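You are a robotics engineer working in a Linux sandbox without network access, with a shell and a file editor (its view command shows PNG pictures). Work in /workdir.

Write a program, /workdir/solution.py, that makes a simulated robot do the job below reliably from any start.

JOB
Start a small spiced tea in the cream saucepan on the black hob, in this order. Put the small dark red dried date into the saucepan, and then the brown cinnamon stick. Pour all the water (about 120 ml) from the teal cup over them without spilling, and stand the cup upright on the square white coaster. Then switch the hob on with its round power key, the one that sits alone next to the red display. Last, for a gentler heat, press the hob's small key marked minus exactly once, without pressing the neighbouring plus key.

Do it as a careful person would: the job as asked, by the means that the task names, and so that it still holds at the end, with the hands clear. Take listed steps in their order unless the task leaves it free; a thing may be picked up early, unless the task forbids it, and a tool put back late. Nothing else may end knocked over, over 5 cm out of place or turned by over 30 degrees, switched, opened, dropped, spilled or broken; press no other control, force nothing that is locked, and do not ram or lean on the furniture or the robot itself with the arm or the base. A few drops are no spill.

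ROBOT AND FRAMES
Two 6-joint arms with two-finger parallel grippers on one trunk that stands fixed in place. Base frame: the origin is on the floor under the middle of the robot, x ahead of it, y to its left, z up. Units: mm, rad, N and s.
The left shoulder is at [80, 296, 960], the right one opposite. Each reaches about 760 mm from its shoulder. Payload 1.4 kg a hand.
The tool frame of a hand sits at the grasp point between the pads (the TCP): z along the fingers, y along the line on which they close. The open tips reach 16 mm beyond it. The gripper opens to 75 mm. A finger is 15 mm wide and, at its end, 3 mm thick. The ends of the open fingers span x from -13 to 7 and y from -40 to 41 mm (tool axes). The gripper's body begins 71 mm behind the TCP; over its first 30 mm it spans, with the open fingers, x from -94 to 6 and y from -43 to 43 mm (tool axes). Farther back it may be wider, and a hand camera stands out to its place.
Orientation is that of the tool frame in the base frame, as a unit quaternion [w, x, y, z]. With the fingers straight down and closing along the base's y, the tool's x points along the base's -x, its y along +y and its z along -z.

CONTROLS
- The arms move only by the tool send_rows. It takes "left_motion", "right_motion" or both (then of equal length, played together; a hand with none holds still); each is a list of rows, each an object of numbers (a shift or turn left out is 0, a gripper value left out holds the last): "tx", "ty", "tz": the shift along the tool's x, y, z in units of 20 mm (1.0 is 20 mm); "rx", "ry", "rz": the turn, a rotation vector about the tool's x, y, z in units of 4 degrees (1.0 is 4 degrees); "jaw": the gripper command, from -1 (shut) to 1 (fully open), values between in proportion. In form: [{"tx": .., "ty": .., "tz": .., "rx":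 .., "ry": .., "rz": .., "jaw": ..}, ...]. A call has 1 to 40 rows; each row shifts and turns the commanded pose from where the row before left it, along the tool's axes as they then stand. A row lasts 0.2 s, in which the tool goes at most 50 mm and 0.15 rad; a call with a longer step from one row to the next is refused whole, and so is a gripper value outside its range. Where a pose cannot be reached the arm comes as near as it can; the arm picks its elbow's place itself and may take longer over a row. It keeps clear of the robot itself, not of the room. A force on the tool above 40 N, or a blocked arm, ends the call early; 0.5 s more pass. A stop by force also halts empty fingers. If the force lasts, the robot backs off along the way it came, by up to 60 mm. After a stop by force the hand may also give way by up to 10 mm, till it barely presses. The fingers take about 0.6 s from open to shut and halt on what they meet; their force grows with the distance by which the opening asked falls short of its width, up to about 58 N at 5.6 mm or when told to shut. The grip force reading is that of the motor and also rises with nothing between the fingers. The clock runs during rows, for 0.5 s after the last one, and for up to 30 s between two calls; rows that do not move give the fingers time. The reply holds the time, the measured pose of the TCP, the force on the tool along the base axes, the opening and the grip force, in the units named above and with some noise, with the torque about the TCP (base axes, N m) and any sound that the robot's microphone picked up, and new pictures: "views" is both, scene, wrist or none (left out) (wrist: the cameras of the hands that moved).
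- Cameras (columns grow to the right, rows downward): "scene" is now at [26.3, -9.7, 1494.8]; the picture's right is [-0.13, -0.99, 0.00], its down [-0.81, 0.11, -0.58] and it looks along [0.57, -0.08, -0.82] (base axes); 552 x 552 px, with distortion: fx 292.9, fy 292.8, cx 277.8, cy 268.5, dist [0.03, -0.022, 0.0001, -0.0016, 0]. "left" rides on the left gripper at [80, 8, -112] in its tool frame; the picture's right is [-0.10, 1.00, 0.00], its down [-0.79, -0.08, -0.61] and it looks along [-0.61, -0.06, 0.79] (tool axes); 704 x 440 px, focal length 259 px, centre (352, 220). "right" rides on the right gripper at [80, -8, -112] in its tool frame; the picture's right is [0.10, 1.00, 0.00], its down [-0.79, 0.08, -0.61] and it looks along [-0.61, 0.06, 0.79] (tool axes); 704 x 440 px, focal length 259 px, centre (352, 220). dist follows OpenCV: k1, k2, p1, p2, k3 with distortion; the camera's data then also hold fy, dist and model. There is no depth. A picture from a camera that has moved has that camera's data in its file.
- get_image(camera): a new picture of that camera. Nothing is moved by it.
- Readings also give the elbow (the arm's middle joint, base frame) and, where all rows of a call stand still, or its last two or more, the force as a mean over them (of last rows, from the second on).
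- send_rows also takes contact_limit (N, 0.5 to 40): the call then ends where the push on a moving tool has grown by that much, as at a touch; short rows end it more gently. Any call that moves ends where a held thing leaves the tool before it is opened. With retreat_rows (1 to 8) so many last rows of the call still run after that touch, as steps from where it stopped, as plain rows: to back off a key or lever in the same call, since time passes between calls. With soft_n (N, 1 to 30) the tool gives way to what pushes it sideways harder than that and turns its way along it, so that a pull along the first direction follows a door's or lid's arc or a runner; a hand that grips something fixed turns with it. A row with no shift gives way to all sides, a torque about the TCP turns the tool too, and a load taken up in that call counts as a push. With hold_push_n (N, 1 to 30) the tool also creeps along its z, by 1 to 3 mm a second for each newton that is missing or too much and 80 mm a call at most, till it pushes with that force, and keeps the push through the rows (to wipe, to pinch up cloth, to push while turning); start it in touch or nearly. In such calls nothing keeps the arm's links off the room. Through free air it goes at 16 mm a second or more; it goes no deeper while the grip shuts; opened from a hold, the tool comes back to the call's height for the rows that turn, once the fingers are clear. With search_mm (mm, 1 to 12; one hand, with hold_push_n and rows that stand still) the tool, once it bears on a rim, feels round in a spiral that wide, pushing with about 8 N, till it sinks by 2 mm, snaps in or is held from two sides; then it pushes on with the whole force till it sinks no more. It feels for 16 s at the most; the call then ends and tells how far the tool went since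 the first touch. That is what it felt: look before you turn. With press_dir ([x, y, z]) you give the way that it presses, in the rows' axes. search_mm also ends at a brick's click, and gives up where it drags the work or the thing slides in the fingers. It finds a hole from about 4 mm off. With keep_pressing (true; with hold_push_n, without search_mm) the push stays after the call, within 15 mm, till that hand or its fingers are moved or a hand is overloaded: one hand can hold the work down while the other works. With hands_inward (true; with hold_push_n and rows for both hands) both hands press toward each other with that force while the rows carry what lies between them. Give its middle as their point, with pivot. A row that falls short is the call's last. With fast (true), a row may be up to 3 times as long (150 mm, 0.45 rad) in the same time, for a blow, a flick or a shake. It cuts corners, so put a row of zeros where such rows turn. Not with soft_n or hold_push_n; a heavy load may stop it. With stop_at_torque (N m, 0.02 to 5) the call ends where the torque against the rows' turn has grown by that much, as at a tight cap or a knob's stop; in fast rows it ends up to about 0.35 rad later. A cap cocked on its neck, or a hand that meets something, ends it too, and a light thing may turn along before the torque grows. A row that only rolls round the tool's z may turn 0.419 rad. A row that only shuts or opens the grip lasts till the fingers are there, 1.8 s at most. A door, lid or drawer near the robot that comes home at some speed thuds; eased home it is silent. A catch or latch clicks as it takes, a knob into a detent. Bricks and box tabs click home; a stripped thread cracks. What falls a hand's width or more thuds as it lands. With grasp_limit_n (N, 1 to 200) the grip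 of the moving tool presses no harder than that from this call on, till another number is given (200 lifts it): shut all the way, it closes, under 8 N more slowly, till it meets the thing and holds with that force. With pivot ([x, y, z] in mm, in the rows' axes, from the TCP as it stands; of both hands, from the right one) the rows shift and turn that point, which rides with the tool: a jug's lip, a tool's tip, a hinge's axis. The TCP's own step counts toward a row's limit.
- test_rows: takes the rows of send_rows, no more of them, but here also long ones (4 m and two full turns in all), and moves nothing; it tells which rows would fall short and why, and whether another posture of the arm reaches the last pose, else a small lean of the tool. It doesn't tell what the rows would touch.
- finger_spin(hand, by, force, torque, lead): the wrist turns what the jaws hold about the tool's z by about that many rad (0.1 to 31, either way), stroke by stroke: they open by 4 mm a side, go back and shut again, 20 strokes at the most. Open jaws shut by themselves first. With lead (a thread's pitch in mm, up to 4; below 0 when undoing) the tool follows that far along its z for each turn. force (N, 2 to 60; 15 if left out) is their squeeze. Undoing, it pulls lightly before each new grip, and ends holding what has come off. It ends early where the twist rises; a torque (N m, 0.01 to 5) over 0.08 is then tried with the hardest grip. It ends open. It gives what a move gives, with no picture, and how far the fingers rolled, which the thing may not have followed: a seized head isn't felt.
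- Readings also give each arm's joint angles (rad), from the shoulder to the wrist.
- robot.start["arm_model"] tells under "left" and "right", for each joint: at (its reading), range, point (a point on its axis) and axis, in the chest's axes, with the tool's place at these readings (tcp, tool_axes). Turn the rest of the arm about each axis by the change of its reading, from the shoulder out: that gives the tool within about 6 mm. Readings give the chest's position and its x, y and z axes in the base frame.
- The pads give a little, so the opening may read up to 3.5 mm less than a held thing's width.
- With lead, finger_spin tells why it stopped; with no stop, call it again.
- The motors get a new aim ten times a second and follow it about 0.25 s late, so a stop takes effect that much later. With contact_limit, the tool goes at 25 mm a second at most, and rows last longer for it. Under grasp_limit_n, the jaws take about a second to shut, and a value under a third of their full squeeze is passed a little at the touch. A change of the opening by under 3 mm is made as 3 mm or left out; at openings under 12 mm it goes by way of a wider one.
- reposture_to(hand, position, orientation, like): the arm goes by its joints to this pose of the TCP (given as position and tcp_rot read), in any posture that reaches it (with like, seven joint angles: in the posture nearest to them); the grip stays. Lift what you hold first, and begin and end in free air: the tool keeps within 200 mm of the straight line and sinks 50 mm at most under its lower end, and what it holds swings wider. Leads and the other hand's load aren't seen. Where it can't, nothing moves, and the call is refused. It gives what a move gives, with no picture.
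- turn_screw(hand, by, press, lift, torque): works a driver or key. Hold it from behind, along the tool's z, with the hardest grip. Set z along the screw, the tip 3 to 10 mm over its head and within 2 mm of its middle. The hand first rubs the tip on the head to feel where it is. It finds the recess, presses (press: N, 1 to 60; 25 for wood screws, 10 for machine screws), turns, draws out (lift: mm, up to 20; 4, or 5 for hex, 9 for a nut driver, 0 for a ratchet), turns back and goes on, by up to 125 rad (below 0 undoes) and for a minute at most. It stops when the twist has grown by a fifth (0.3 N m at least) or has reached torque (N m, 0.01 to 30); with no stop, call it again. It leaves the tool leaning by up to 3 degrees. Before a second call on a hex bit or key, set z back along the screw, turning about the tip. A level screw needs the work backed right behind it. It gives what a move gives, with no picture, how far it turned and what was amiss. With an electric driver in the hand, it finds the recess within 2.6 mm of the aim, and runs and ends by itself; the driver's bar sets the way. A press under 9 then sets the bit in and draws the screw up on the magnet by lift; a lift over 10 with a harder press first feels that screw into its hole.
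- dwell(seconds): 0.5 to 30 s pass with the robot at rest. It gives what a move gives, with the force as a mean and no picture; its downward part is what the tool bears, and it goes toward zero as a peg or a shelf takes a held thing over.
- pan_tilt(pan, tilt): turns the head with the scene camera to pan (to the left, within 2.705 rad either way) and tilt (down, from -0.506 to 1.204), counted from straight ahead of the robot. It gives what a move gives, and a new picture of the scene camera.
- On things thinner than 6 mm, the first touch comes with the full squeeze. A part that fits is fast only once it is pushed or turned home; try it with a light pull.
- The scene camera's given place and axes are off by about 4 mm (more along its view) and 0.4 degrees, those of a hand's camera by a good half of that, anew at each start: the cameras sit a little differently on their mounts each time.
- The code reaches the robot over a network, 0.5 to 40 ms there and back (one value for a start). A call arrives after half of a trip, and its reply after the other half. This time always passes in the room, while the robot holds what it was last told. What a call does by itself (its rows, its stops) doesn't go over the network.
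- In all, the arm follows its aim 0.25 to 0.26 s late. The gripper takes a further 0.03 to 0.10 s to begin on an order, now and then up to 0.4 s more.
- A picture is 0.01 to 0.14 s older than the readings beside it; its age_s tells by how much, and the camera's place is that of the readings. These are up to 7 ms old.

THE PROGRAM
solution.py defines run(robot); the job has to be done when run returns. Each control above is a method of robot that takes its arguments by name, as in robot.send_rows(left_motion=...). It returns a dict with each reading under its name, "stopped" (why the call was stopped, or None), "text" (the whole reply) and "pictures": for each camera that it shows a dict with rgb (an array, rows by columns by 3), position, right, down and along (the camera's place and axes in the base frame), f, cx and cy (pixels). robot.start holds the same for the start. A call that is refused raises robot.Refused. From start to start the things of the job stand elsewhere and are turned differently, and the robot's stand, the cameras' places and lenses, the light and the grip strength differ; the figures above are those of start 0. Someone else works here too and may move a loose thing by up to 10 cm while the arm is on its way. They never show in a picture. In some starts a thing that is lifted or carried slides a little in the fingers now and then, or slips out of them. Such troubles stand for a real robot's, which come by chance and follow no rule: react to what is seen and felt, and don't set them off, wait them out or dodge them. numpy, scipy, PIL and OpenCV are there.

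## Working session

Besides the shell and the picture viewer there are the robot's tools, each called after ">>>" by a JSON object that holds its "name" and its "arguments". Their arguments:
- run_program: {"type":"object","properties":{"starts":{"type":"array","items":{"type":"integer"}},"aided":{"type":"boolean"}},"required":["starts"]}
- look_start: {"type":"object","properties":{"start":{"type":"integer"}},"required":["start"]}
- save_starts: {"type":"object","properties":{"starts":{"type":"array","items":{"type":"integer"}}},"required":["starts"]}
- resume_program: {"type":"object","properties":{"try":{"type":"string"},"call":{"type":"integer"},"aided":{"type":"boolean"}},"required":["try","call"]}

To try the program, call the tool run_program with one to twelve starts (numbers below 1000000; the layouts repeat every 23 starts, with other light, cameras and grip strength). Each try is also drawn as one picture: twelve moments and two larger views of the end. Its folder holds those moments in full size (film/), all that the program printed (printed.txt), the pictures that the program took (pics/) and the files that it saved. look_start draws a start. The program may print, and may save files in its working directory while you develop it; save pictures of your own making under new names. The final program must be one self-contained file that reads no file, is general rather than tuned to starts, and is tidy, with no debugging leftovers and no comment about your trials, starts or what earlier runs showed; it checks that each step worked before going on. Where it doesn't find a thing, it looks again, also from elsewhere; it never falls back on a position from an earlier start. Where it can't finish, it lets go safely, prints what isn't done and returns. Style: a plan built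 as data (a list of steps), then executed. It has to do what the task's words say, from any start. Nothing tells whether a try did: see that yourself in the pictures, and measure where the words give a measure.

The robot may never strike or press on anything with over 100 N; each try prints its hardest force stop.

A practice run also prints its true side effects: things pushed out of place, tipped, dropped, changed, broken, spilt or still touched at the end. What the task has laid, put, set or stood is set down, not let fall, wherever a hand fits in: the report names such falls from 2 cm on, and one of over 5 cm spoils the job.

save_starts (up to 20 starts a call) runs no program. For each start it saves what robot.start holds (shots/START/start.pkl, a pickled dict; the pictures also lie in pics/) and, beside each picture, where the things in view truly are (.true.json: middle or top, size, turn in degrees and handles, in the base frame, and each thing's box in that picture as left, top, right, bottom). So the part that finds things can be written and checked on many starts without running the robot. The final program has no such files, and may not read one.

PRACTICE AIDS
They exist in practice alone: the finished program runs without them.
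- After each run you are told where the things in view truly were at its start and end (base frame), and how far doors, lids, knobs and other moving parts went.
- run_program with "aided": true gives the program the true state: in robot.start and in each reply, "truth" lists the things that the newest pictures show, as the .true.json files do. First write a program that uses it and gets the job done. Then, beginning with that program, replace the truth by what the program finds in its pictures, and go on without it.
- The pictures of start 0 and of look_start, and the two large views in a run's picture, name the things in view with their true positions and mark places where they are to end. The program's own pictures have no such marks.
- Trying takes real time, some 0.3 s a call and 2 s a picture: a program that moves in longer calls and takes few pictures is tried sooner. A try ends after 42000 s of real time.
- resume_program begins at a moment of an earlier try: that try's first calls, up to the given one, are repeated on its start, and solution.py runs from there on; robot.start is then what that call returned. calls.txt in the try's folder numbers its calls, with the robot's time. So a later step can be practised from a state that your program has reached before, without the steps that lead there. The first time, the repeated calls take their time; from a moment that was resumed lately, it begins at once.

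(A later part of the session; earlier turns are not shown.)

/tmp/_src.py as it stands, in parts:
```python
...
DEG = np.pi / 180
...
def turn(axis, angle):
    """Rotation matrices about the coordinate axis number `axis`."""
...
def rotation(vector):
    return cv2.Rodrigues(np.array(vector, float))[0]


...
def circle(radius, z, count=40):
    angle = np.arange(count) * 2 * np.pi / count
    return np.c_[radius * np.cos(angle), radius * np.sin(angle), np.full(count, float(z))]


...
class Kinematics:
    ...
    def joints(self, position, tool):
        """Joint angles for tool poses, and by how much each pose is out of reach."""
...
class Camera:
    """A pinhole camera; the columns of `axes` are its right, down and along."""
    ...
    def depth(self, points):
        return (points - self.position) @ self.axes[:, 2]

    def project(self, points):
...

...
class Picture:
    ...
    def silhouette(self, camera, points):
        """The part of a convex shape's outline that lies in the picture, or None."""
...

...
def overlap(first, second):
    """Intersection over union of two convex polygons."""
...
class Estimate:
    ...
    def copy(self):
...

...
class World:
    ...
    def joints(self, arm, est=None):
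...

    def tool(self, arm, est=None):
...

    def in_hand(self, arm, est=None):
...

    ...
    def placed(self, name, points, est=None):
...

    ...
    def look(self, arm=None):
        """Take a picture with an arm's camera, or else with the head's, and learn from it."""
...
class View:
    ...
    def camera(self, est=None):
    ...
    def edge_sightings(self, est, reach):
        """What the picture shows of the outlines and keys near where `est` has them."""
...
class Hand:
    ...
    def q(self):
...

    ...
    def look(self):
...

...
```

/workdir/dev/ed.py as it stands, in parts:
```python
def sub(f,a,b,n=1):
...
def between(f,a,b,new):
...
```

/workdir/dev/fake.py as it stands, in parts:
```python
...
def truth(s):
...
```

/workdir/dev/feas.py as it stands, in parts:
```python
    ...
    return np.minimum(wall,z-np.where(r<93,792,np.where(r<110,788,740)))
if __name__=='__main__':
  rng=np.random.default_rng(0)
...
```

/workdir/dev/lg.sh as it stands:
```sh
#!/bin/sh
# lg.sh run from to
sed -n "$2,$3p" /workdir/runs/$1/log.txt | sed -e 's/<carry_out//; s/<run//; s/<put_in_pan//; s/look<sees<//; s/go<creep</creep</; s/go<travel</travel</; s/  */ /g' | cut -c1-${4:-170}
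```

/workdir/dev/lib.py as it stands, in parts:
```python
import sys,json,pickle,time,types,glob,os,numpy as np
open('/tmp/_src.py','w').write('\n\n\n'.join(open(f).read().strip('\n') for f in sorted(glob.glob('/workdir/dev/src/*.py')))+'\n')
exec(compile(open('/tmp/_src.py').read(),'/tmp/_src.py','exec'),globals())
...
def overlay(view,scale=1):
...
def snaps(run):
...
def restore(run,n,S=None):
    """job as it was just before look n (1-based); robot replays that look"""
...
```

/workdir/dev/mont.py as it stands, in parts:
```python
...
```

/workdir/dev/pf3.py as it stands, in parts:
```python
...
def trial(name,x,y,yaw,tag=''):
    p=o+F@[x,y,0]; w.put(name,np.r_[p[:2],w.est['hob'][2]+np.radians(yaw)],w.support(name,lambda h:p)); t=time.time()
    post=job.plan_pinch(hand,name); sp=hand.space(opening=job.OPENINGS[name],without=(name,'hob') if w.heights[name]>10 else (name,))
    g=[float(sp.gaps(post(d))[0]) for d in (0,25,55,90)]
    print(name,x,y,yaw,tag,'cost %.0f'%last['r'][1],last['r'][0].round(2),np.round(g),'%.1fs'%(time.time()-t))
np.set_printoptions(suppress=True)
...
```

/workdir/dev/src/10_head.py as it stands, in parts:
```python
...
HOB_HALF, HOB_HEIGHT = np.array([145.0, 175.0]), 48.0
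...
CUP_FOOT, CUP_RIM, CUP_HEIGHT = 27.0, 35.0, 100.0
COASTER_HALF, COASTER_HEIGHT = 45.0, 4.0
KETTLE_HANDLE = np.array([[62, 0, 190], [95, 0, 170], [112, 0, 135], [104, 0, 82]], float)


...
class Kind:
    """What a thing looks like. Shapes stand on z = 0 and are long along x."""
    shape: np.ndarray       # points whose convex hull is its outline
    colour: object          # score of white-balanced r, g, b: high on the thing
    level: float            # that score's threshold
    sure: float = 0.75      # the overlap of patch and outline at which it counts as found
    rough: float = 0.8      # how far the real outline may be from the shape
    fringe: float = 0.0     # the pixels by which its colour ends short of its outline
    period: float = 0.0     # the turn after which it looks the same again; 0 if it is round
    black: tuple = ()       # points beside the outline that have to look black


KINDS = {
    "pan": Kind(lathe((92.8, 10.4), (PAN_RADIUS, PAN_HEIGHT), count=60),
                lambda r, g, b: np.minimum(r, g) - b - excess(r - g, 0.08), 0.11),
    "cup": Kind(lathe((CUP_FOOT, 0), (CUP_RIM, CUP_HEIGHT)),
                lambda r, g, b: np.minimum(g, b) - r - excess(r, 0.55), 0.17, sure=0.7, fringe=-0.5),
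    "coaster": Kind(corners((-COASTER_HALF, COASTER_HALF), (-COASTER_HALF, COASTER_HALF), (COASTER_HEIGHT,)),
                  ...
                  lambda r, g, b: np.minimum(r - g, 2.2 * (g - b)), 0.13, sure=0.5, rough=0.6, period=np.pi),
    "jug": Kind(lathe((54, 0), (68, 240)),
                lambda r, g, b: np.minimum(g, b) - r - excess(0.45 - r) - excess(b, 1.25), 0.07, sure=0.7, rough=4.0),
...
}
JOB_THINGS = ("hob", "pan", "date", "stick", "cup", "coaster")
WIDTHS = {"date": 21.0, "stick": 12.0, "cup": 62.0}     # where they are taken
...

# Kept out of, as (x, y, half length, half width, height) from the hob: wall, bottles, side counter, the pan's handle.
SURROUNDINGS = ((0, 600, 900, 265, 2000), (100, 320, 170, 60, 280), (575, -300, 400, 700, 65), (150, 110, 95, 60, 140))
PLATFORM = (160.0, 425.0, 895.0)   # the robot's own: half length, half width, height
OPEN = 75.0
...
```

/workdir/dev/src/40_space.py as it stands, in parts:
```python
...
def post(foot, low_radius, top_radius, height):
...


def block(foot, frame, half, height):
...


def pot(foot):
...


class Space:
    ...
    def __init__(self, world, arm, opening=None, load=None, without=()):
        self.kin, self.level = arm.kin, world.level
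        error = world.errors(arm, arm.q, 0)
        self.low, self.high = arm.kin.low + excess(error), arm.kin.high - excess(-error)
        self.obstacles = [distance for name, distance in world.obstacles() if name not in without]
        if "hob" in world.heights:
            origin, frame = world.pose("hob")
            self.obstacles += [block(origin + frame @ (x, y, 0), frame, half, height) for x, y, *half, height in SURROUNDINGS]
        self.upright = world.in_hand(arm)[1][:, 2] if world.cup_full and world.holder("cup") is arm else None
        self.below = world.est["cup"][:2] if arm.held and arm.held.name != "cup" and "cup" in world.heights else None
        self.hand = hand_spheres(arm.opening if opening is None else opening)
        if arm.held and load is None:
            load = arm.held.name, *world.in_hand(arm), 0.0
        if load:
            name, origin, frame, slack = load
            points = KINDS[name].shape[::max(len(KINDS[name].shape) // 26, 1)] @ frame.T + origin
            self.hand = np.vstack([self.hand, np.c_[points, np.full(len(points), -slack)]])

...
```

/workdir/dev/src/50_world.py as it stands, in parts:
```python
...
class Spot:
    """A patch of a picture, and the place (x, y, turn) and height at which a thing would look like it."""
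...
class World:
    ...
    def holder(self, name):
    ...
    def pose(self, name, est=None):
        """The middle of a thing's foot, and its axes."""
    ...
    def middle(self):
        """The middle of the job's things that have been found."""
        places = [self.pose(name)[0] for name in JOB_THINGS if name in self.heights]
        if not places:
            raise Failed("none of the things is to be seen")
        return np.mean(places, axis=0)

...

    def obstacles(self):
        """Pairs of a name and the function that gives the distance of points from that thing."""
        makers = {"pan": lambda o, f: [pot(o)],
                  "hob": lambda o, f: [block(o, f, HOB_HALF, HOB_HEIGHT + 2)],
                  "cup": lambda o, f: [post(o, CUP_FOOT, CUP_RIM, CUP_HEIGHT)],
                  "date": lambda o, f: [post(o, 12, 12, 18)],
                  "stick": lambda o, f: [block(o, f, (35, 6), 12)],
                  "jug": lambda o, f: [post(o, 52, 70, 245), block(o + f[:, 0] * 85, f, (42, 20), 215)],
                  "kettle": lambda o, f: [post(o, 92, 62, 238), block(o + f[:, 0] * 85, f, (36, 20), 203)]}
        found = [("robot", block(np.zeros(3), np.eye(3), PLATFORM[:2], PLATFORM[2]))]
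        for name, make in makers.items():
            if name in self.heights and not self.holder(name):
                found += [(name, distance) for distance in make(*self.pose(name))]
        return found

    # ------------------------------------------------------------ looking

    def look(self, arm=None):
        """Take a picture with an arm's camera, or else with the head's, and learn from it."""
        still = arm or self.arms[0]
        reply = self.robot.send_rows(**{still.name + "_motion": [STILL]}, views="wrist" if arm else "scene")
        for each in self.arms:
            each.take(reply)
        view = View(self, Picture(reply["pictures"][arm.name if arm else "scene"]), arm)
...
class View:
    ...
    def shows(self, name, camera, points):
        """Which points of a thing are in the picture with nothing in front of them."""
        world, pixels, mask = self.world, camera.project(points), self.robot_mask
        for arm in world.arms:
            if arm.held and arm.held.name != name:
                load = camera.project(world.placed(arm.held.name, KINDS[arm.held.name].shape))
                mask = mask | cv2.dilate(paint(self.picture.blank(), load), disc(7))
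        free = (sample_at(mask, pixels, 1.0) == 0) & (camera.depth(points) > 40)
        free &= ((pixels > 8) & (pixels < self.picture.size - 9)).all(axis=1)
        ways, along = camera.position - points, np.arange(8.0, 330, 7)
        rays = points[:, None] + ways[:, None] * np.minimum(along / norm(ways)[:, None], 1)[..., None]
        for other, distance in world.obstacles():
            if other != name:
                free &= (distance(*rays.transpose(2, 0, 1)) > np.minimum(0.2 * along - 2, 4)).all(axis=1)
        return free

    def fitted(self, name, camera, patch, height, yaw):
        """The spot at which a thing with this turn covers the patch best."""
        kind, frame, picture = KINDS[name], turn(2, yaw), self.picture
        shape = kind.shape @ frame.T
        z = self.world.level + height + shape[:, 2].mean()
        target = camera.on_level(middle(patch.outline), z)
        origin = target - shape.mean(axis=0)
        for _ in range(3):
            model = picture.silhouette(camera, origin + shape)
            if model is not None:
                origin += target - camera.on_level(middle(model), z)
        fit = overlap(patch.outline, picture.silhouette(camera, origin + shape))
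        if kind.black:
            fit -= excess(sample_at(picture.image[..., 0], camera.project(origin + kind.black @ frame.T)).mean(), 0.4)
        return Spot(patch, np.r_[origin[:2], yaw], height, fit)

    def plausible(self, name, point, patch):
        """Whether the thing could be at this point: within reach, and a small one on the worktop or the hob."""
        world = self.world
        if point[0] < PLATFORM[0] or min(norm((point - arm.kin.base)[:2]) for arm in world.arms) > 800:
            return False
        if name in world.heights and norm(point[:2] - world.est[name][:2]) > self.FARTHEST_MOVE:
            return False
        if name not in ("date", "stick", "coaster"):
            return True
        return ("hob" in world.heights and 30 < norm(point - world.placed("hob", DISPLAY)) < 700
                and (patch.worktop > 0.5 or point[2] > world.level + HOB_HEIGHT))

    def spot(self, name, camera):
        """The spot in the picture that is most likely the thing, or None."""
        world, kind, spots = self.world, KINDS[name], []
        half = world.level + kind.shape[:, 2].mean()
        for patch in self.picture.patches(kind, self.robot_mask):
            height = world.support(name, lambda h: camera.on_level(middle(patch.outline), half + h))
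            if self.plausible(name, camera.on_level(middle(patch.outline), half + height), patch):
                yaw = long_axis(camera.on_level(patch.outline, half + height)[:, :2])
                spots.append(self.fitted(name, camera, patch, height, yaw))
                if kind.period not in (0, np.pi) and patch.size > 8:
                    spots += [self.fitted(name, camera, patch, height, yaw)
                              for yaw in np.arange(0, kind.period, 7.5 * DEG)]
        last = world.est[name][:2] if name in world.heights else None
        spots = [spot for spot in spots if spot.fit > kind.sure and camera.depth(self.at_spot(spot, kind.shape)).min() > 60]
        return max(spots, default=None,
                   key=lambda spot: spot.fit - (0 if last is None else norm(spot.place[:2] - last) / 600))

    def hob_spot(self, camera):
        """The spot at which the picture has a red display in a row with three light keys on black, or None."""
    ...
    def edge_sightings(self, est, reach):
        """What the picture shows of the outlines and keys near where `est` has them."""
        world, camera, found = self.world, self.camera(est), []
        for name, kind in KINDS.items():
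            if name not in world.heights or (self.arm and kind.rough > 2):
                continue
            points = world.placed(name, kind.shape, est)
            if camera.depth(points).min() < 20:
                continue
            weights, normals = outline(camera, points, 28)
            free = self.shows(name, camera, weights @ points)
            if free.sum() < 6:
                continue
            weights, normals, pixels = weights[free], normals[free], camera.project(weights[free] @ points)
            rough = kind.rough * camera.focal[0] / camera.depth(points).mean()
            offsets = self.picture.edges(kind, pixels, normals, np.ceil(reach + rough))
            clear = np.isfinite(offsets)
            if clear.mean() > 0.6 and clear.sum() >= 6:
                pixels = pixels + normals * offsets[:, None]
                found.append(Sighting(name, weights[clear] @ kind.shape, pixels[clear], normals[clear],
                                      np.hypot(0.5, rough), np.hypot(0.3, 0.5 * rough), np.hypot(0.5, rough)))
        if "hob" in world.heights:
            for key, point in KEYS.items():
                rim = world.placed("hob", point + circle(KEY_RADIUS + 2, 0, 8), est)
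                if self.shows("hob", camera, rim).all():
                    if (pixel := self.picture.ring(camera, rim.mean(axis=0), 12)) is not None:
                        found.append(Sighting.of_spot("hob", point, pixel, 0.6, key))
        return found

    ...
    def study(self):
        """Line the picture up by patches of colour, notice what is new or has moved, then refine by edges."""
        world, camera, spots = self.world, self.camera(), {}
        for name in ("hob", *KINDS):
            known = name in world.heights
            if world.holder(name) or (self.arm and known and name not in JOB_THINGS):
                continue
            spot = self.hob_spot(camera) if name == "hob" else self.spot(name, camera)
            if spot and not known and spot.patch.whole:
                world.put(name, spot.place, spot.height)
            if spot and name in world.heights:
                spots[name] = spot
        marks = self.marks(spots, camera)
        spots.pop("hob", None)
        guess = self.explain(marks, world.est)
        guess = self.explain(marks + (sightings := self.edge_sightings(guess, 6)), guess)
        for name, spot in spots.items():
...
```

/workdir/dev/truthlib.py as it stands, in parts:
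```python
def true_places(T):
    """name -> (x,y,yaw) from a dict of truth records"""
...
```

View /workdir/view/m.jpg

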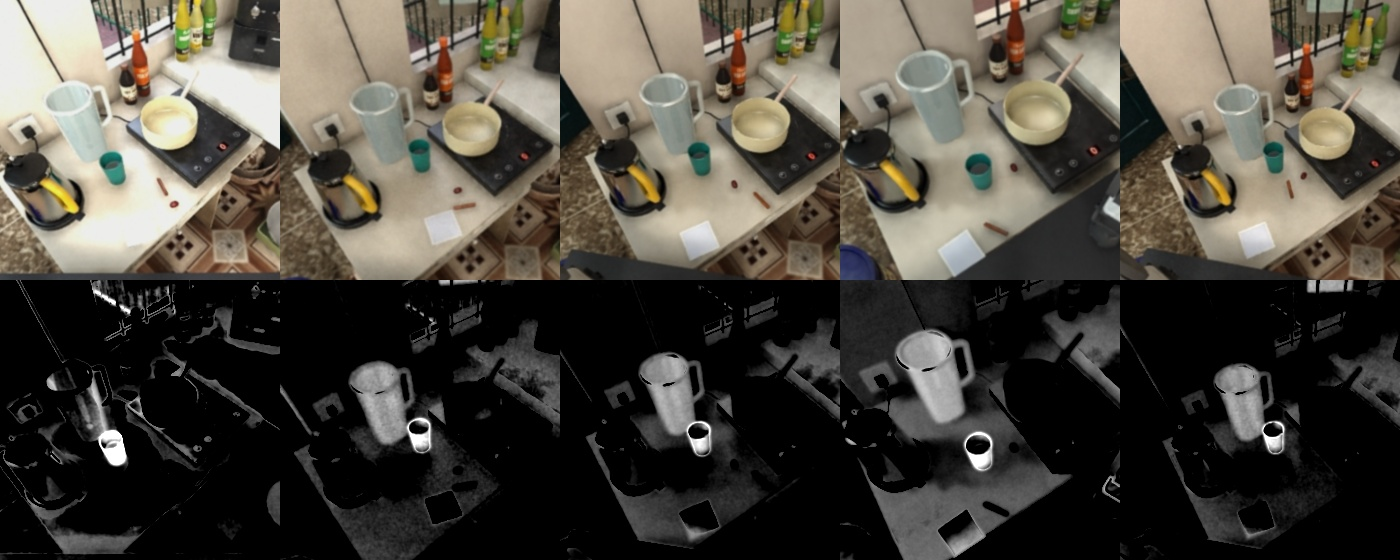

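```bash
cd /workdir/dev; cat > /tmp/e.py <<'E'
import sys; sys.path.insert(0,'/workdir/dev')
from ed import *
sub('10_head.py','''KETTLE_HANDLE = np.array([[62, 0, 190], [95, 0, 170], [112, 0, 135], [104, 0, 82]], float)
''','')
sub('10_head.py','''    black: tuple = ()       # points beside the outline that have to look black
''','')
between('10_head.py','    "jug": Kind(','}\nJOB_THINGS','')
sub('10_head.py','JOB_THINGS = ("hob", "pan", "date", "stick", "cup", "coaster")','THINGS = ("hob", *KINDS)')
between('10_head.py','# Kept out of, as','PLATFORM =','''# The kitchen round the hob, in the hob's frame: the arms keep out of these.
BLOCKS = {      # x, y, half length, half width, height
    "wall": (0, 600, 900, 265, 2000),
    "bottles": (100, 320, 170, 60, 280),
    "side counter": (575, -300, 400, 700, 65),
    "pan's handle": (150, 110, 95, 60, 140),
    "jug's handle": (-196, 210, 42, 20, 215),
}
POSTS = {       # x, y, radius at the foot, radius at the top, height
    "jug": (-281, 210, 54, 70, 245),
    "kettle": (-485, 100, 92, 62, 238),
    "kettle's handle": (-462, 12, 30, 30, 203),
}
''')
for f in ('50_world.py','70_job.py','/workdir/dev/hooks.py','/workdir/dev/t9.py'): sub(f,'JOB_THINGS','THINGS',99)
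between('50_world.py','    def obstacles(self):','    # ------------------------------------------------------------ looking','''    def obstacles(self):
        """For each name, the function that gives the distance of points from that thing."""
        makers = {"pan": lambda origin, frame: pot(origin),
                  "hob": lambda origin, frame: block(origin, frame, HOB_HALF, HOB_HEIGHT + 2),
                  "cup": lambda origin, frame: post(origin, CUP_FOOT, CUP_RIM, CUP_HEIGHT),
                  "date": lambda origin, frame: post(origin, 12, 12, 18),
                  "stick": lambda origin, frame: block(origin, frame, (35, 6), 12)}
        found = {name: make(*self.pose(name)) for name, make in makers.items()
                 if name in self.heights and not self.holder(name)}
        found["robot"] = block(np.zeros(3), np.eye(3), PLATFORM[:2], PLATFORM[2])
        if "hob" in self.heights:
            origin, frame = self.pose("hob")
            for name, (x, y, *half, height) in BLOCKS.items():
                found[name] = block(origin + frame @ (x, y, 0), frame, half, height)
            for name, (x, y, *size) in POSTS.items():
                found[name] = post(origin + frame @ (x, y, 0), *size)
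        return found

''')
sub('50_world.py','for other, distance in world.obstacles():','for other, distance in world.obstacles().items():')
between('40_space.py','        self.obstacles = [distance','        self.upright =','''        self.obstacles = [distance for name, distance in world.obstacles().items() if name not in without]
''')
between('50_world.py','        fit = overlap(patch.outline, picture.silhouette(camera, origin + shape))','    def plausible','''        fit = overlap(patch.outline, picture.silhouette(camera, origin + shape))
        return Spot(patch, np.r_[origin[:2], yaw], height, fit)

''')
sub('50_world.py','''            if name not in world.heights or (self.arm and kind.rough > 2):''','''            if name not in world.heights:''')
sub('50_world.py','''        for name in ("hob", *KINDS):
            known = name in world.heights
            if world.holder(name) or (self.arm and known and name not in THINGS):
                continue
            spot = self.hob_spot(camera) if name == "hob" else self.spot(name, camera)
            if spot and not known and spot.patch.whole:''','''        for name in (name for name in THINGS if not world.holder(name)):
            spot = self.hob_spot(camera) if name == "hob" else self.spot(name, camera)
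            if spot and name not in world.heights and spot.patch.whole:''')
sub('50_world.py','''                if kind.period not in (0, np.pi) and patch.size > 8:''','''                if name == "coaster" and patch.size > 8:''')
E
python3 /tmp/e.py; python3 t9.py 013_start10 34; cd ..; python3 - <<'E'
import sys; sys.path.insert(0,'/workdir/dev')
from lib import *
for i,s in enumerate(snaps('014_start2')):
    t={t['name']:t for t in s['reply'].get('truth',[])}
    if 'saucepan' in t: print(i+1,t['saucepan']['centre'],t['saucepan']['yaw'],end='; ')
E
dev/lg.sh 014_start2 88 110 | grep -v search | cut -c1-150
```

```text
34 z-1.6 dat 1,1/-39 sti -4,-3/1 cup? -3,1 coa? -3,0/-0 pan -4,-2 hob -3,-2/-0 ['date', 'hob', 'minus', 'pan', 'plus', 'power', 'stick'] 0.6s
1 [761.0, -32.0, 832.0] -25.0; 2 [761.0, -32.0, 832.0] -25.0; 3 [761.0, -32.0, 832.0] -25.0; 4 [761.0, -32.0, 832.0] -25.0; 5 [761.0, -32.0, 832.0] -25.0; 6 [761.0, -32.0, 832.0] -25.0; 7 [761.0, -32.0, 832.0] -25.0; 8 [761.0, -32.0, 832.0] -25.0; 9 [761.0, -32.0, 832.0] -25.0; 10 [761.0, -32.0, 832.0] -25.0; 11 [761.0, -32.0, 832.0] -25.0; 12 [761.0, -32.0, 832.0] -25.0; 13 [761.0, -32.0, 832.0] -25.0; 14 [761.0, -32.0, 832.0] -25.0; 15 [761.0, -32.0, 832.0] -25.0; 16 [761.0, -32.0, 832.0] -25.0; 17 [761.0, -32.0, 832.0] -25.0; 18 [761.0, -32.0, 832.0] -25.0; 19 [761.0, -32.0, 832.0] -25.0; 20 [761.0, -32.0, 832.0] -25.0; 21 [761.0, -32.0, 832.0] -27.0; 22 [761.0, -32.0, 832.0] -27.0; 23 [761.0, -32.0, 832.0] -27.0; 24 [761.0, -32.0, 832.0] -27.0; 25 [761.0, -32.0, 832.0] -27.0; 26 [761.0, -32.0, 832.0] -27.0; 27 [761.0, -32.0, 832.0] -27.0; 28 [761.0, -32.0, 832.0] -27.0;  113.0 r travel<close_in 17 [709 -4 937] w10.9 g19 F [2 0 2] 
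 at [707 18 964] off [0.5 5.8 5.7] 0.8deg gap 50/164 q [ 0.45 1.12 0.63 0.17 1.52 -0.03]
LOOK17 r close_in z+0.5 dat? 6,10/4 cup? 6,8 coa? 6,6/-0 pan? 5,8 hob? 8,8/1 shift [-0.8 -0.3 -3.8] stick slip [-1 2 0 0 0 1]
LOOK18 s sees<close_in z+0.8 dat 7,9/4 cup 6,8 coa 6,6/-0 pan 5,8 hob 8,8/1 stick slip [-1 2 0 0 0 1]
 116.7 r travel<close_in 3 [705 -13 886] w10.9 g19 F [-15 -7 -1] 
 at [703 7 912] off [-2.3 -2.4 -2.3] 0.6deg gap 29/121 q [ 0.45 1.14 0.76 0.08 1.58 -0.02]
LOOK19 r close_in z+0.8 dat? 7,9/4 cup? 6,8 coa? 6,6/-0 pan? 5,8 hob? 8,8/1 shift [ 0.3 0.1 -3.1] stick slip [-1 2 0 0 0 1]
LOOK20 s sees<close_in z+0.9 dat 7,9/4 cup 6,7 coa 6,6/-0 pan 5,7 hob 8,8/1 stick slip [-1 2 0 0 0 1]
 120.1 r go<creep 6 [695 -14 822] w10.9 g19 F [-4 -2 1] 
 121.1 r go<creep 2 [696 -12 820] w10.9 g19 F [8 4 0] 
 122.0 r go<creep 2 [698 -11 837] w10.9 g19 F [ 4 1 -3] 
 at [701 6 861] off [ 1.5 -0.1 5.8] 0.2deg gap 21/84 q [ 0.45 1.25 0.66 0.16 1.58 -0.02]
 123.3 r go<creep 4 [697 -8 817] w10.9 g19 F [-8 -3 3] 
 at [701 10 843] off [ 4.8 5.1 12.3] 1.9deg gap 7/67 q [ 0.45 1.29 0.65 0.14 1.57 -0.01]
 124.5 r grip<release 2 {'grasp_limit_n': 200} [699 -8 820] w25.9 g0 F [-1 -1 4] 
 126.2 r go<back_off<release 6 [703 -9 884] w25.9 g0 F [-8 -3 -2] 
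 at [701 9 907] off [-2.9 1.9 -2.6] 0.6deg gap 30/117 q [ 0.45 1.14 0.77 0.08 1.57 -0.02]
 133.7 r travel<look_at 23 [595 -87 918] w25.9 g0 F [-1 -1 0] 
 at [596 -74 928] off [-2.1 -1.4 -9.1] 1.8deg gap 45/149 q [ 0.66 1.1 0.74 1.03 2.41 -1.89]
LOOK21 r look<look_at<look_again z-2.1 dat 11,10/2 sti? 37,10/-52 cup 9,11 coa? 8,7/0 pan 8,8 hob 12,11/1 shift [-0.7 -3.7 -8.6] 
```

```bash
cd /workdir/dev; cat > t10.py <<'E'
from lib import *
N={'date':'dried jujube','stick':'cinnamon quill','cup':'tooth mug'}
for run in sys.argv[1:]:
    S=snaps(run); T={}
    for n,s in enumerate(S[:-1]):
        T.update({t['name']:t for t in s['reply'].get('truth',[])}); now={t['name']:t for t in s['reply'].get('truth',[])}
        job=restore(run,n+1,S); w=job.world
        for k in('jug','kettle'): w.heights.pop(k,0)
        for a in w.arms:
            if a.held and a.held.name!='cup' and N[a.held.name] in now and w.tool(a)[0][2]>870:
                w.look(job.arm); name=a.held.name
                if not a.held: continue
                e=w.placed(name,KINDS[name].shape.mean(0))-now[N[name]]['centre']; d=np.r_[w.est['pan'][:2]-true_places(T)['pan'][:2],w.level-740]
                print(run[4:],n+1,(s['arm'] or 's')[0],name,'pan' in w.seen,'rel err',(e-d).round().astype(int),'q',w.joints(a).round(2),'read',a.q[3].round(2))
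print(a.kin.low,a.kin.high)
E
python3 t10.py 014_start2 014_start1 014_start22 014_start17 014_start6 014_start10
```

```text
start2 8 l date False rel err [3 2 3] q [0.48 1.12 0.57 0.4  1.78 0.17] read 0.35
start2 9 s date True rel err [3 3 3] q [0.48 1.12 0.57 0.4  1.78 0.17] read 0.35
start2 10 l date True rel err [1 5 2] q [0.51 1.19 0.56 0.38 1.85 0.25] read 0.34
start2 17 r stick False rel err [24 21  7] q [ 0.45  1.12  0.64  0.17  1.52 -0.03] read 0.31
start2 18 s stick True rel err [24 22  8] q [ 0.45  1.12  0.64  0.16  1.52 -0.03] read 0.31
start2 19 r stick False rel err [20 17  5] q [ 0.45  1.14  0.76  0.09  1.58 -0.02] read 0.24
start2 20 s stick True rel err [20 17  6] q [ 0.45  1.14  0.76  0.09  1.58 -0.02] read 0.24
start1 8 l date True rel err [ 1 -1  1] q [0.44 1.08 0.59 0.63 1.65 0.09] read 0.55
start1 9 l date True rel err [0 0 3] q [0.45 1.09 0.71 0.52 1.6  0.03] read 0.44
start1 14 l stick True rel err [ 3 -4  1] q [ 0.44  1.07  0.56  0.75  1.62 -0.61] read 0.65
start1 15 l stick True rel err [ 2 -6 -1] q [ 0.41  1.13  0.58  0.74  1.5  -0.96] read 0.65
start22 8 l date False rel err [-1  0 -2] q [ 0.43  0.89  1.04  0.16  1.57 -0.  ] read 0.1
start22 9 s date True rel err [-1 -1 -1] q [ 0.43  0.89  1.04  0.16  1.57 -0.  ] read 0.1
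start22 10 l date True rel err [-4  3  2] q [0.45 0.99 0.94 0.29 1.67 0.1 ] read 0.21
start22 15 l stick True rel err [1 0 3] q [0.47 1.06 0.6  0.59 1.61 0.58] read 0.52
start22 16 l stick True rel err [ 2 -3  0] q [ 0.43  1.12  0.59  0.72  1.64 -0.37] read 0.64
start17 8 r date False rel err [7 3 1] q [-0.34 -0.07  2.52 -0.45  1.28 -0.26] read -0.47
start17 9 s date True rel err [7 3 1] q [-0.34 -0.07  2.52 -0.45  1.28 -0.26] read -0.47
start17 10 r date True rel err [ 6 -2 -4] q [-0.21  0.16  2.05  0.3   1.68  0.23] read 0.28
start17 15 r stick True rel err [ 3  0 -1] q [-0.33  0.11  1.96  0.66  1.36  0.83] read 0.64
start17 16 r stick True rel err [ 3 -1 -1] q [-0.16  0.44  1.62  0.84  1.89 -0.41] read 0.82
start6 13 l date True rel err [ 1 -2  1] q [ 0.42  1.09  0.57  0.61  1.55 -0.02] read 0.55
start6 14 l date True rel err [-2  2  4] q [0.44 1.12 0.67 0.49 1.73 0.17] read 0.43
start6 19 l stick True rel err [4 2 3] q [0.43 1.06 0.59 0.64 1.56 0.65] read 0.58
start6 20 l stick True rel err [ 5 -2  1] q [0.42 1.12 0.58 0.75 1.55 0.36] read 0.7
start10 8 l date True rel err [ 1 -1  2] q [ 0.41  1.07  0.57  0.62  1.48 -0.1 ] read 0.61
start10 9 l date True rel err [ 1 -1  2] q [ 0.42  1.13  0.63  0.58  1.56 -0.02] read 0.56
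start10 14 l stick True rel err [ 5 -1  3] q [0.42 1.03 0.58 0.75 1.64 0.4 ] read 0.74
start10 15 l stick True rel err [-54 -16   2] q [0.39 1.11 0.59 0.69 1.51 0.34] read 0.67
start10 16 l stick False rel err [-54 -15   4] q [0.39 1.21 0.64 0.19 1.59 0.75] read 0.18
start10 17 s stick False rel err [-54 -13   3] q [0.39 1.21 0.64 0.19 1.59 0.75] read 0.18
start10 18 l stick False rel err [-56 -13   0] q [0.21 1.   0.72 0.69 1.25 1.75] read 0.68
start10 19 s stick True rel err [4 1 0] q [0.21 1.01 0.72 0.69 1.25 1.75] read 0.68
start10 20 l stick True rel err [ 5 -3  1] q [0.43 1.14 0.52 0.79 1.59 0.02] read 0.78
[-2.55309 -1.50589  0.44    -1.50589  0.06491 -2.02949] [2.98942 2.02949 3.02433 1.50589 3.07669 2.02949]
```

```bash
cd /workdir; A=runs/014_start2; python3 dev/mont.py view/m.jpg 3 0.72 $A/v12.jpg $A/v13.jpg $A/v14.jpg $A/v16.jpg $A/v17.jpg runs/014_start10/v15.jpg; python3 - <<'E'
import sys; sys.path.insert(0,'/workdir/dev')
from lib import *
S=snaps('014_start2')
for n in (12,13,14,15,16,17,18,21,22,24,26,28):
    w=restore(run:='014_start2',n,S).world
    print(n,(w.est['right offset']/DEG).round(1),(np.sqrt(w.est.cov.diagonal()[w.est.blocks['right offset']])/DEG).round(1),(w.est['right sag']/DEG).round(1),w.est['right mount'][:3].round(1),(w.est['left offset']/DEG).round(1))
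E
```

```text
12 [0. 0. 0. 0. 0. 0.] [1.2 1.8 2.4 2.7 2.1 5.7] [0. 0. 0.] [0. 0. 0.] [ 0.3  1.7 -2.1  2.5  1.6 -1.6]
13 [-0.3 -3.2  3.6 -4.5 -0.7  0.6] [0.6 1.1 1.9 1.5 0.8 0.8] [-0.   0.   0.1] [-0.4 -0.8 -0.8] [ 0.2  1.6 -2.   2.5  1.6 -1.7]
14 [ 1.  -4.4  7.  -7.9  0.1  1.9] [0.4 0.9 1.7 1.2 0.5 0.6] [-0.  -0.   0.2] [ 2.1  1.2 -1.7] [-0.4  1.2 -1.9  2.7  1.6 -2. ]
15 [ 1.1 -4.2  6.8 -8.1  0.2  1.9] [0.4 0.9 1.6 1.1 0.4 0.5] [ 0.1 -0.1  0.3] [ 1.3  0.2 -1.8] [-0.6  1.3 -2.2  2.8  1.5 -2.1]
16 [ 1.2 -3.8  6.1 -8.   0.1  2. ] [0.4 0.8 1.4 1.  0.4 0.5] [ 0.2 -0.1  0.4] [ 1.3 -0.4 -1.7] [-0.7  1.3 -2.3  2.8  1.5 -2.1]
17 [ 1.3 -4.1  6.7 -8.4  0.1  2.1] [0.3 0.8 1.4 1.  0.4 0.5] [ 0.1 -0.2  0.3] [-0.2 -0.7 -1.7] [-0.7  1.4 -2.4  2.8  1.5 -2.1]
18 [ 1.3 -4.1  6.7 -8.4  0.1  2.1] [0.3 0.8 1.4 1.  0.4 0.5] [ 0.1 -0.2  0.3] [-0.2 -0.7 -1.7] [-0.7  1.4 -2.4  2.8  1.5 -2.1]
21 [ 1.3 -4.3  7.  -8.5  0.1  2.1] [0.3 0.8 1.3 1.  0.4 0.5] [ 0.1 -0.2  0.3] [-0.3 -0.7 -1.9] [-0.6  1.3 -2.3  2.8  1.5 -2.1]
22 [ 1.  -3.7  6.7 -8.4 -0.2  1.7] [0.3 0.8 1.3 1.  0.3 0.5] [0.2 0.  0.7] [ 0.8  0.1 -0.8] [-1.   1.9 -3.   2.9  1.6 -2.2]
24 [ 1.  -3.9  6.9 -8.3 -0.1  1.8] [0.3 0.8 1.3 1.  0.3 0.4] [0.3 0.  0.7] [ 0.9  0.3 -0.9] [-0.9  1.8 -3.   3.   1.6 -2.2]
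26 [ 1.  -4.1  7.1 -8.3 -0.1  1.9] [0.3 0.7 1.3 0.9 0.3 0.4] [0.3 0.  0.7] [ 0.9  0.4 -1. ] [-0.9  1.7 -3.   3.   1.6 -2.2]
28 [ 0.9 -4.2  7.2 -8.3 -0.1  1.9] [0.3 0.7 1.3 0.9 0.3 0.4] [0.3 0.  0.7] [ 0.9  0.5 -1. ] [-0.8  1.7 -3.   3.1  1.6 -2.2]
```

View /workdir/view/m.jpg

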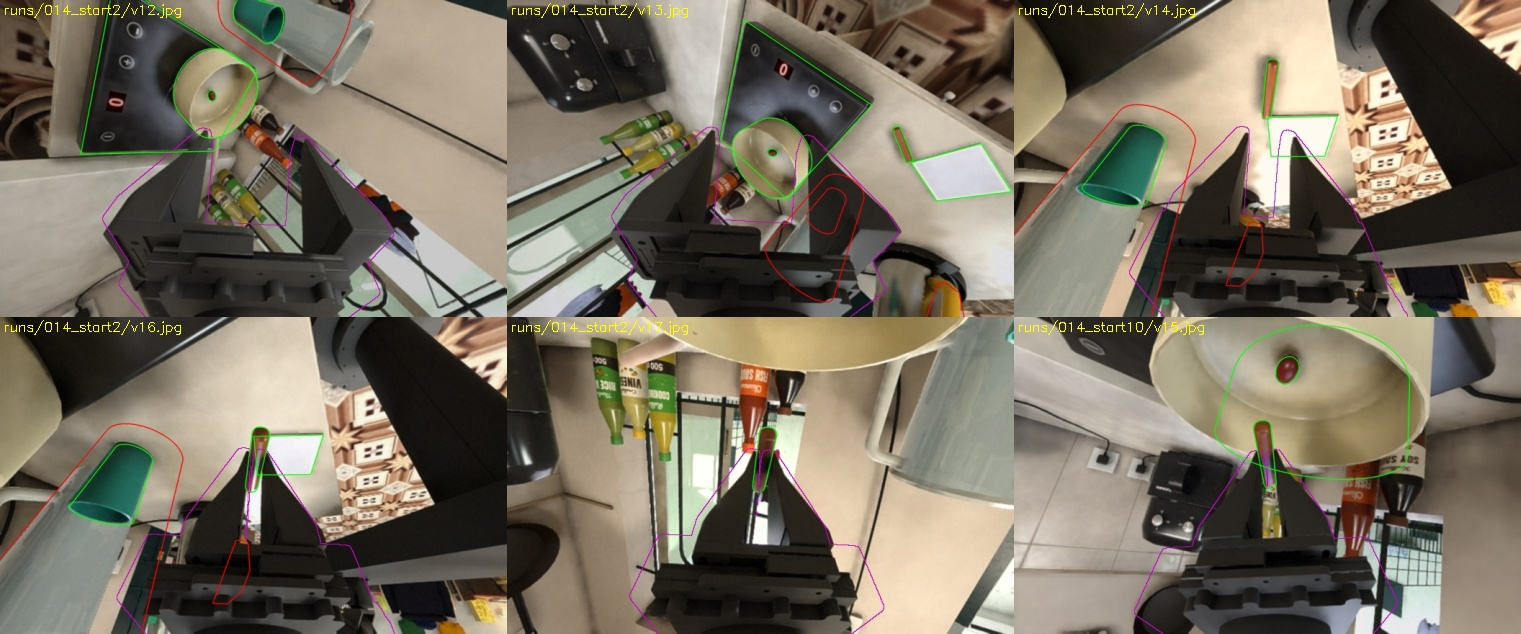

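```bash
cd /workdir; python3 - <<'E'
import sys; sys.path.insert(0,'/workdir/dev')
from lib import *
run='014_start2'; S=snaps(run); out=[]
for n in (17,18,19):
    job=restore(run,n,S); w=job.world
    for k in('jug','kettle'): w.heights.pop(k,0)
    v=w.look(job.arm); im=overlay(v); cam=v.camera()
    P=w.placed('pan',circle(95,76.5,90)); P=P[cam.depth(P)>20]
    for p in cam.project(P): cv2.circle(im,np.clip(p,-999,999).astype(int).tolist(),2,(255,0,0),-1)
    t=job.truth.get('cinnamon quill'); print(n,t, w.placed('stick',np.array([0,0,6.])).round(), w.tool(w.arms[1])[0].round(), w.arms[1].kin.pose(w.arms[1].q)[0].round(), w.in_hand(w.arms[1])[0].round())
    if n==18: im=cv2.resize(im[150:260,200:376],(704,440),interpolation=cv2.INTER_CUBIC)
    out.append(im)
cv2.imwrite('view/m.jpg',cv2.resize(np.hstack(out),None,fx=.75,fy=.75))
E
```

```text
17 {'name': 'cinnamon quill', 'centre': [689.0, -3.0, 953.0], 'size': [12.0, 70.0, 12.0], 'yaw': -63.0, 'tilt': 52, 'foot_top_z': [921.0, 984.0]} [718.  27. 961.] [706.  17. 960.] [708.  -5. 933.] [-4.  2. 20.]
18 {'name': 'cinnamon quill', 'centre': [689.0, -3.0, 952.0], 'size': [12.0, 70.0, 12.0], 'yaw': -63.0, 'tilt': 52, 'foot_top_z': [921.0, 984.0]} [718.  26. 961.] [706.  17. 961.] [708.  -5. 933.] [-4.  2. 20.]
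19 {'name': 'cinnamon quill', 'centre': [691.0, -9.0, 902.0], 'size': [12.0, 70.0, 12.0], 'yaw': -65.0, 'tilt': 49, 'foot_top_z': [872.0, 933.0]} [716.  16. 908.] [704.   7. 909.] [705. -13. 882.] [-4.  2. 20.]
```

View /workdir/view/m.jpg

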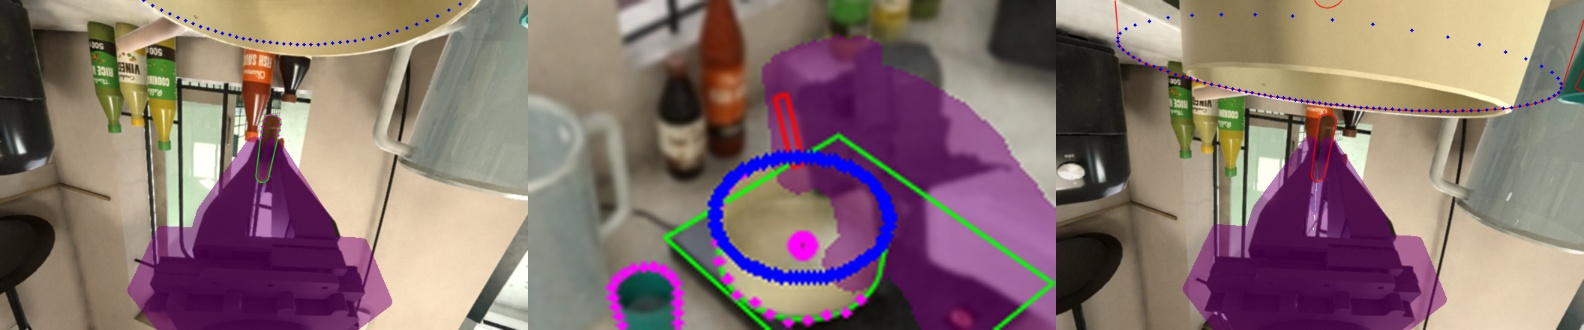

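```bash
cd /workdir/dev; cat > t11.py <<'E'
from lib import *
from scipy.optimize import least_squares
def poses(run,side):
    """true camera-derived tool poses from looks, things fixed at truth"""
    S=snaps(run); T={}; out=[]
    for n,s in enumerate(S):
        T.update({t['name']:t for t in s['reply'].get('truth',[])})
        if s['arm']!=side: continue
        job=restore(run,n+1,S); w=job.world
        for k in('jug','kettle'): w.heights.pop(k,0)
        v=w.look(job.arm); P=true_places(T); sg=[x for x in v.edge_sightings(w.est,3) if not w.holder(x.name) and x.name in('hob','pan','cup','coaster')]
        if len({x.name for x in sg})<2: continue
        cam=v.camera(); pts=[]
        for x in sg:
            p=P[x.name]; yaw=w.est[x.name][2] if x.name!='hob' else p[2]
            if x.name=='coaster': yaw+=(p[2]-yaw+np.pi/4)%(np.pi/2)-np.pi/4
            pts.append(np.r_[p[:2],740+w.heights[x.name]]+x.points@turn(2,yaw).T)
        out.append((n+1,job.arm,v.picture.stated,sg,pts,job.arm.q.copy(),job.arm.way.copy()))
    return out
def fit(D,wide,model):
    arm=D[0][1]
    def res(x,each=False):
        R=[]
        for n,_,st,sg,pts,q,way in D:
            rp,rt=arm.kin.pose(q); tp,tt=arm.kin.pose(q+x[:6]*DEG-.2*DEG*way)
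            if model: tp=tp+x[12:15]
            pos=tp+tt@rt.T@(st.position-rp); ax=tt@rt.T@st.axes; cam=Camera(pos+ax@x[6:9],ax@rotation(x[9:12]*DEG),st.focal,st.centre)
            R.append(np.concatenate([((cam.project(p)-s.pixels)*s.normals).sum(1)/s.noise*(.4 if len(p)>2 else 1) for s,p in zip(sg,pts)]))
        if each: return [round(float(np.sqrt(np.mean(r**2))),1) for r in R]
        return np.r_[np.concatenate(R),x[:6]/wide,x[6:9]/2,x[9:12]/.25,x[12:]/15]
    r=least_squares(res,np.zeros(15),loss='soft_l1'); return r.x,r.cost,res(r.x,True)
if __name__=='__main__':
  for a in sys.argv[1:]:
    run,side=a.split(':'); D=poses(run,side)
    for model in (0,1):
        x,c,e=fit(D,30,model); print(a,len(D),x[:6].round(1),x[6:9].round(1),x[9:12].round(1),x[12:].round(1),'cost %.0f'%c,e if model==0 else '')
E
python3 t11.py 014_start2:right 014_start2:left 014_start22:right 014_start22:left 014_start1:right 014_start1:left 014_start10:right 014_start10:left 014_start17:right
```

```text
014_start2:right 6 [  0.6  -5.5  11.  -10.8  -0.5   1.2] [ 1.8  6.7 -1.1] [ 0.3 -0.2 -0.2] [0. 0. 0.] cost 229 [2.2, 1.7, 1.0, 1.6, 1.3, 4.1]
014_start2:right 6 [ 0.2  4.9 -8.9 -2.4 -0.3  1.9] [ 4.2 -4.3  0.3] [ 0.1 -0.4 -0.7] [-36.1  -9.4   1.7] cost 58 
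014_start2:left 6 [ 0.6  1.8 -2.5  2.6  2.3 -1.6] [ 0.2 -0.3 -4.9] [-0. -0. -0.] [0. 0. 0.] cost 80 [0.8, 1.2, 1.4, 0.9, 1.6, 1.2]
014_start2:left 6 [  0.6  11.2 -13.1   4.8   2.2  -1.8] [ 1.1 -4.  -4.5] [-0.1  0.3  0.1] [-16.2   7.2  36.2] cost 65 
014_start22:right 6 [-0.7  0.5  0.  -2.8 -2.2  1.5] [  1.   -2.1 -12.4] [-0.  0. -0.] [0. 0. 0.] cost 51 [0.6, 0.6, 1.4, 1.3, 1.1, 1.5]
014_start22:right 6 [-1.1  0.1  1.4 -4.  -1.8  1.1] [-0.2 -1.  -7.7] [ 0.1 -0.   0. ] [-8.5  4.7  6.1] cost 41 
014_start22:left 16 [ 0.6  0.9 -2.2  5.2  3.9  3.8] [ 3.1 -9.3 10.3] [-0.5 -0.4 -1.2] [0. 0. 0.] cost 343 [1.1, 1.9, 2.2, 1.2, 2.7, 0.8, 1.4, 1.4, 2.1, 1.2, 0.5, 0.7, 1.0, 0.7, 1.5, 1.5]
014_start22:left 16 [ 0.7 -0.2 -0.2  4.8  2.6  5.1] [-0.4 -0.   2.7] [ 0.  -0.5 -0.2] [16.6  4.  -4.7] cost 146 
014_start1:right 4 [ 0.   0.5 -1.4  2.5  1.4  6. ] [-0.4 -3.   3. ] [0.3 0.1 0.1] [0. 0. 0.] cost 24 [0.7, 0.7, 0.8, 1.3]
014_start1:right 4 [ 0.4  0.5 -2.7  3.6  1.2  6.4] [ 0.6 -4.8  0.7] [0.1 0.1 0.1] [ 4.6 -4.1 -8.1] cost 18 
014_start1:left 17 [-0.5  2.7 -5.6  6.8 -0.7 -8.9] [ 6.5 -1.4  2.2] [ 0.3 -0.3 -0.6] [0. 0. 0.] cost 509 [0.9, 2.6, 1.2, 2.5, 5.1, 1.1, 2.8, 4.5, 4.0, 3.8, 5.2, 2.3, 0.8, 0.8, 0.6, 2.2, 2.2]
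014_start1:left 17 [ 0.4  2.5 -3.1  5.  -1.2 -7.7] [ 3.9  2.9 -5. ] [ 0.1 -0.3 -0.3] [12.7  8.2  1.6] cost 263 
014_start10:right 9 [-1.4  0.8 -1.4  2.6 -2.7 -1.3] [-1.7 -1.9 -0.9] [-0.2  0.2  0.2] [0. 0. 0.] cost 118 [0.7, 0.8, 1.8, 2.5, 2.7, 1.0, 1.4, 2.6, 2.6]
014_start10:right 9 [-1.6 -0.3  0.6  2.1 -3.1 -1.5] [ 0.1 -1.3 -6.3] [-0.3 -0.1 -0.1] [ 9.5  4.2 -3. ] cost 98 
014_start10:left 15 [ 0.8  0.  -0.8  1.2  1.8 -1.1] [ 2.  -2.5  1.1] [-0.3 -0.2 -0.2] [0. 0. 0.] cost 204 [0.9, 1.6, 0.6, 0.7, 1.3, 0.9, 0.7, 3.1, 1.5, 3.4, 0.9, 0.8, 1.3, 0.7, 0.7]
014_start10:left 15 [ 0.6  1.1 -1.2  0.8  1.9 -1.2] [ 2.7 -2.9  1.8] [-0.2 -0.3 -0.3] [-2.3 -1.1  7.5] cost 189 
014_start17:right 16 [-0.7  0.5 -0.7  1.  -0.   1. ] [-0.8 -1.2 -5.4] [-0.4  0.2  0.4] [0. 0. 0.] cost 723 [4.1, 3.5, 1.8, 1.9, 2.4, 2.5, 2.7, 4.0, 4.4, 3.3, 6.8, 4.9, 2.2, 2.2, 1.7, 1.3]
014_start17:right 16 [ 0.2 -0.8  1.1  1.3  0.3  1.5] [-0.6  3.  -3.5] [-0.3 -0.1 -0. ] [11.8 -1.  -0.8] cost 190 
```

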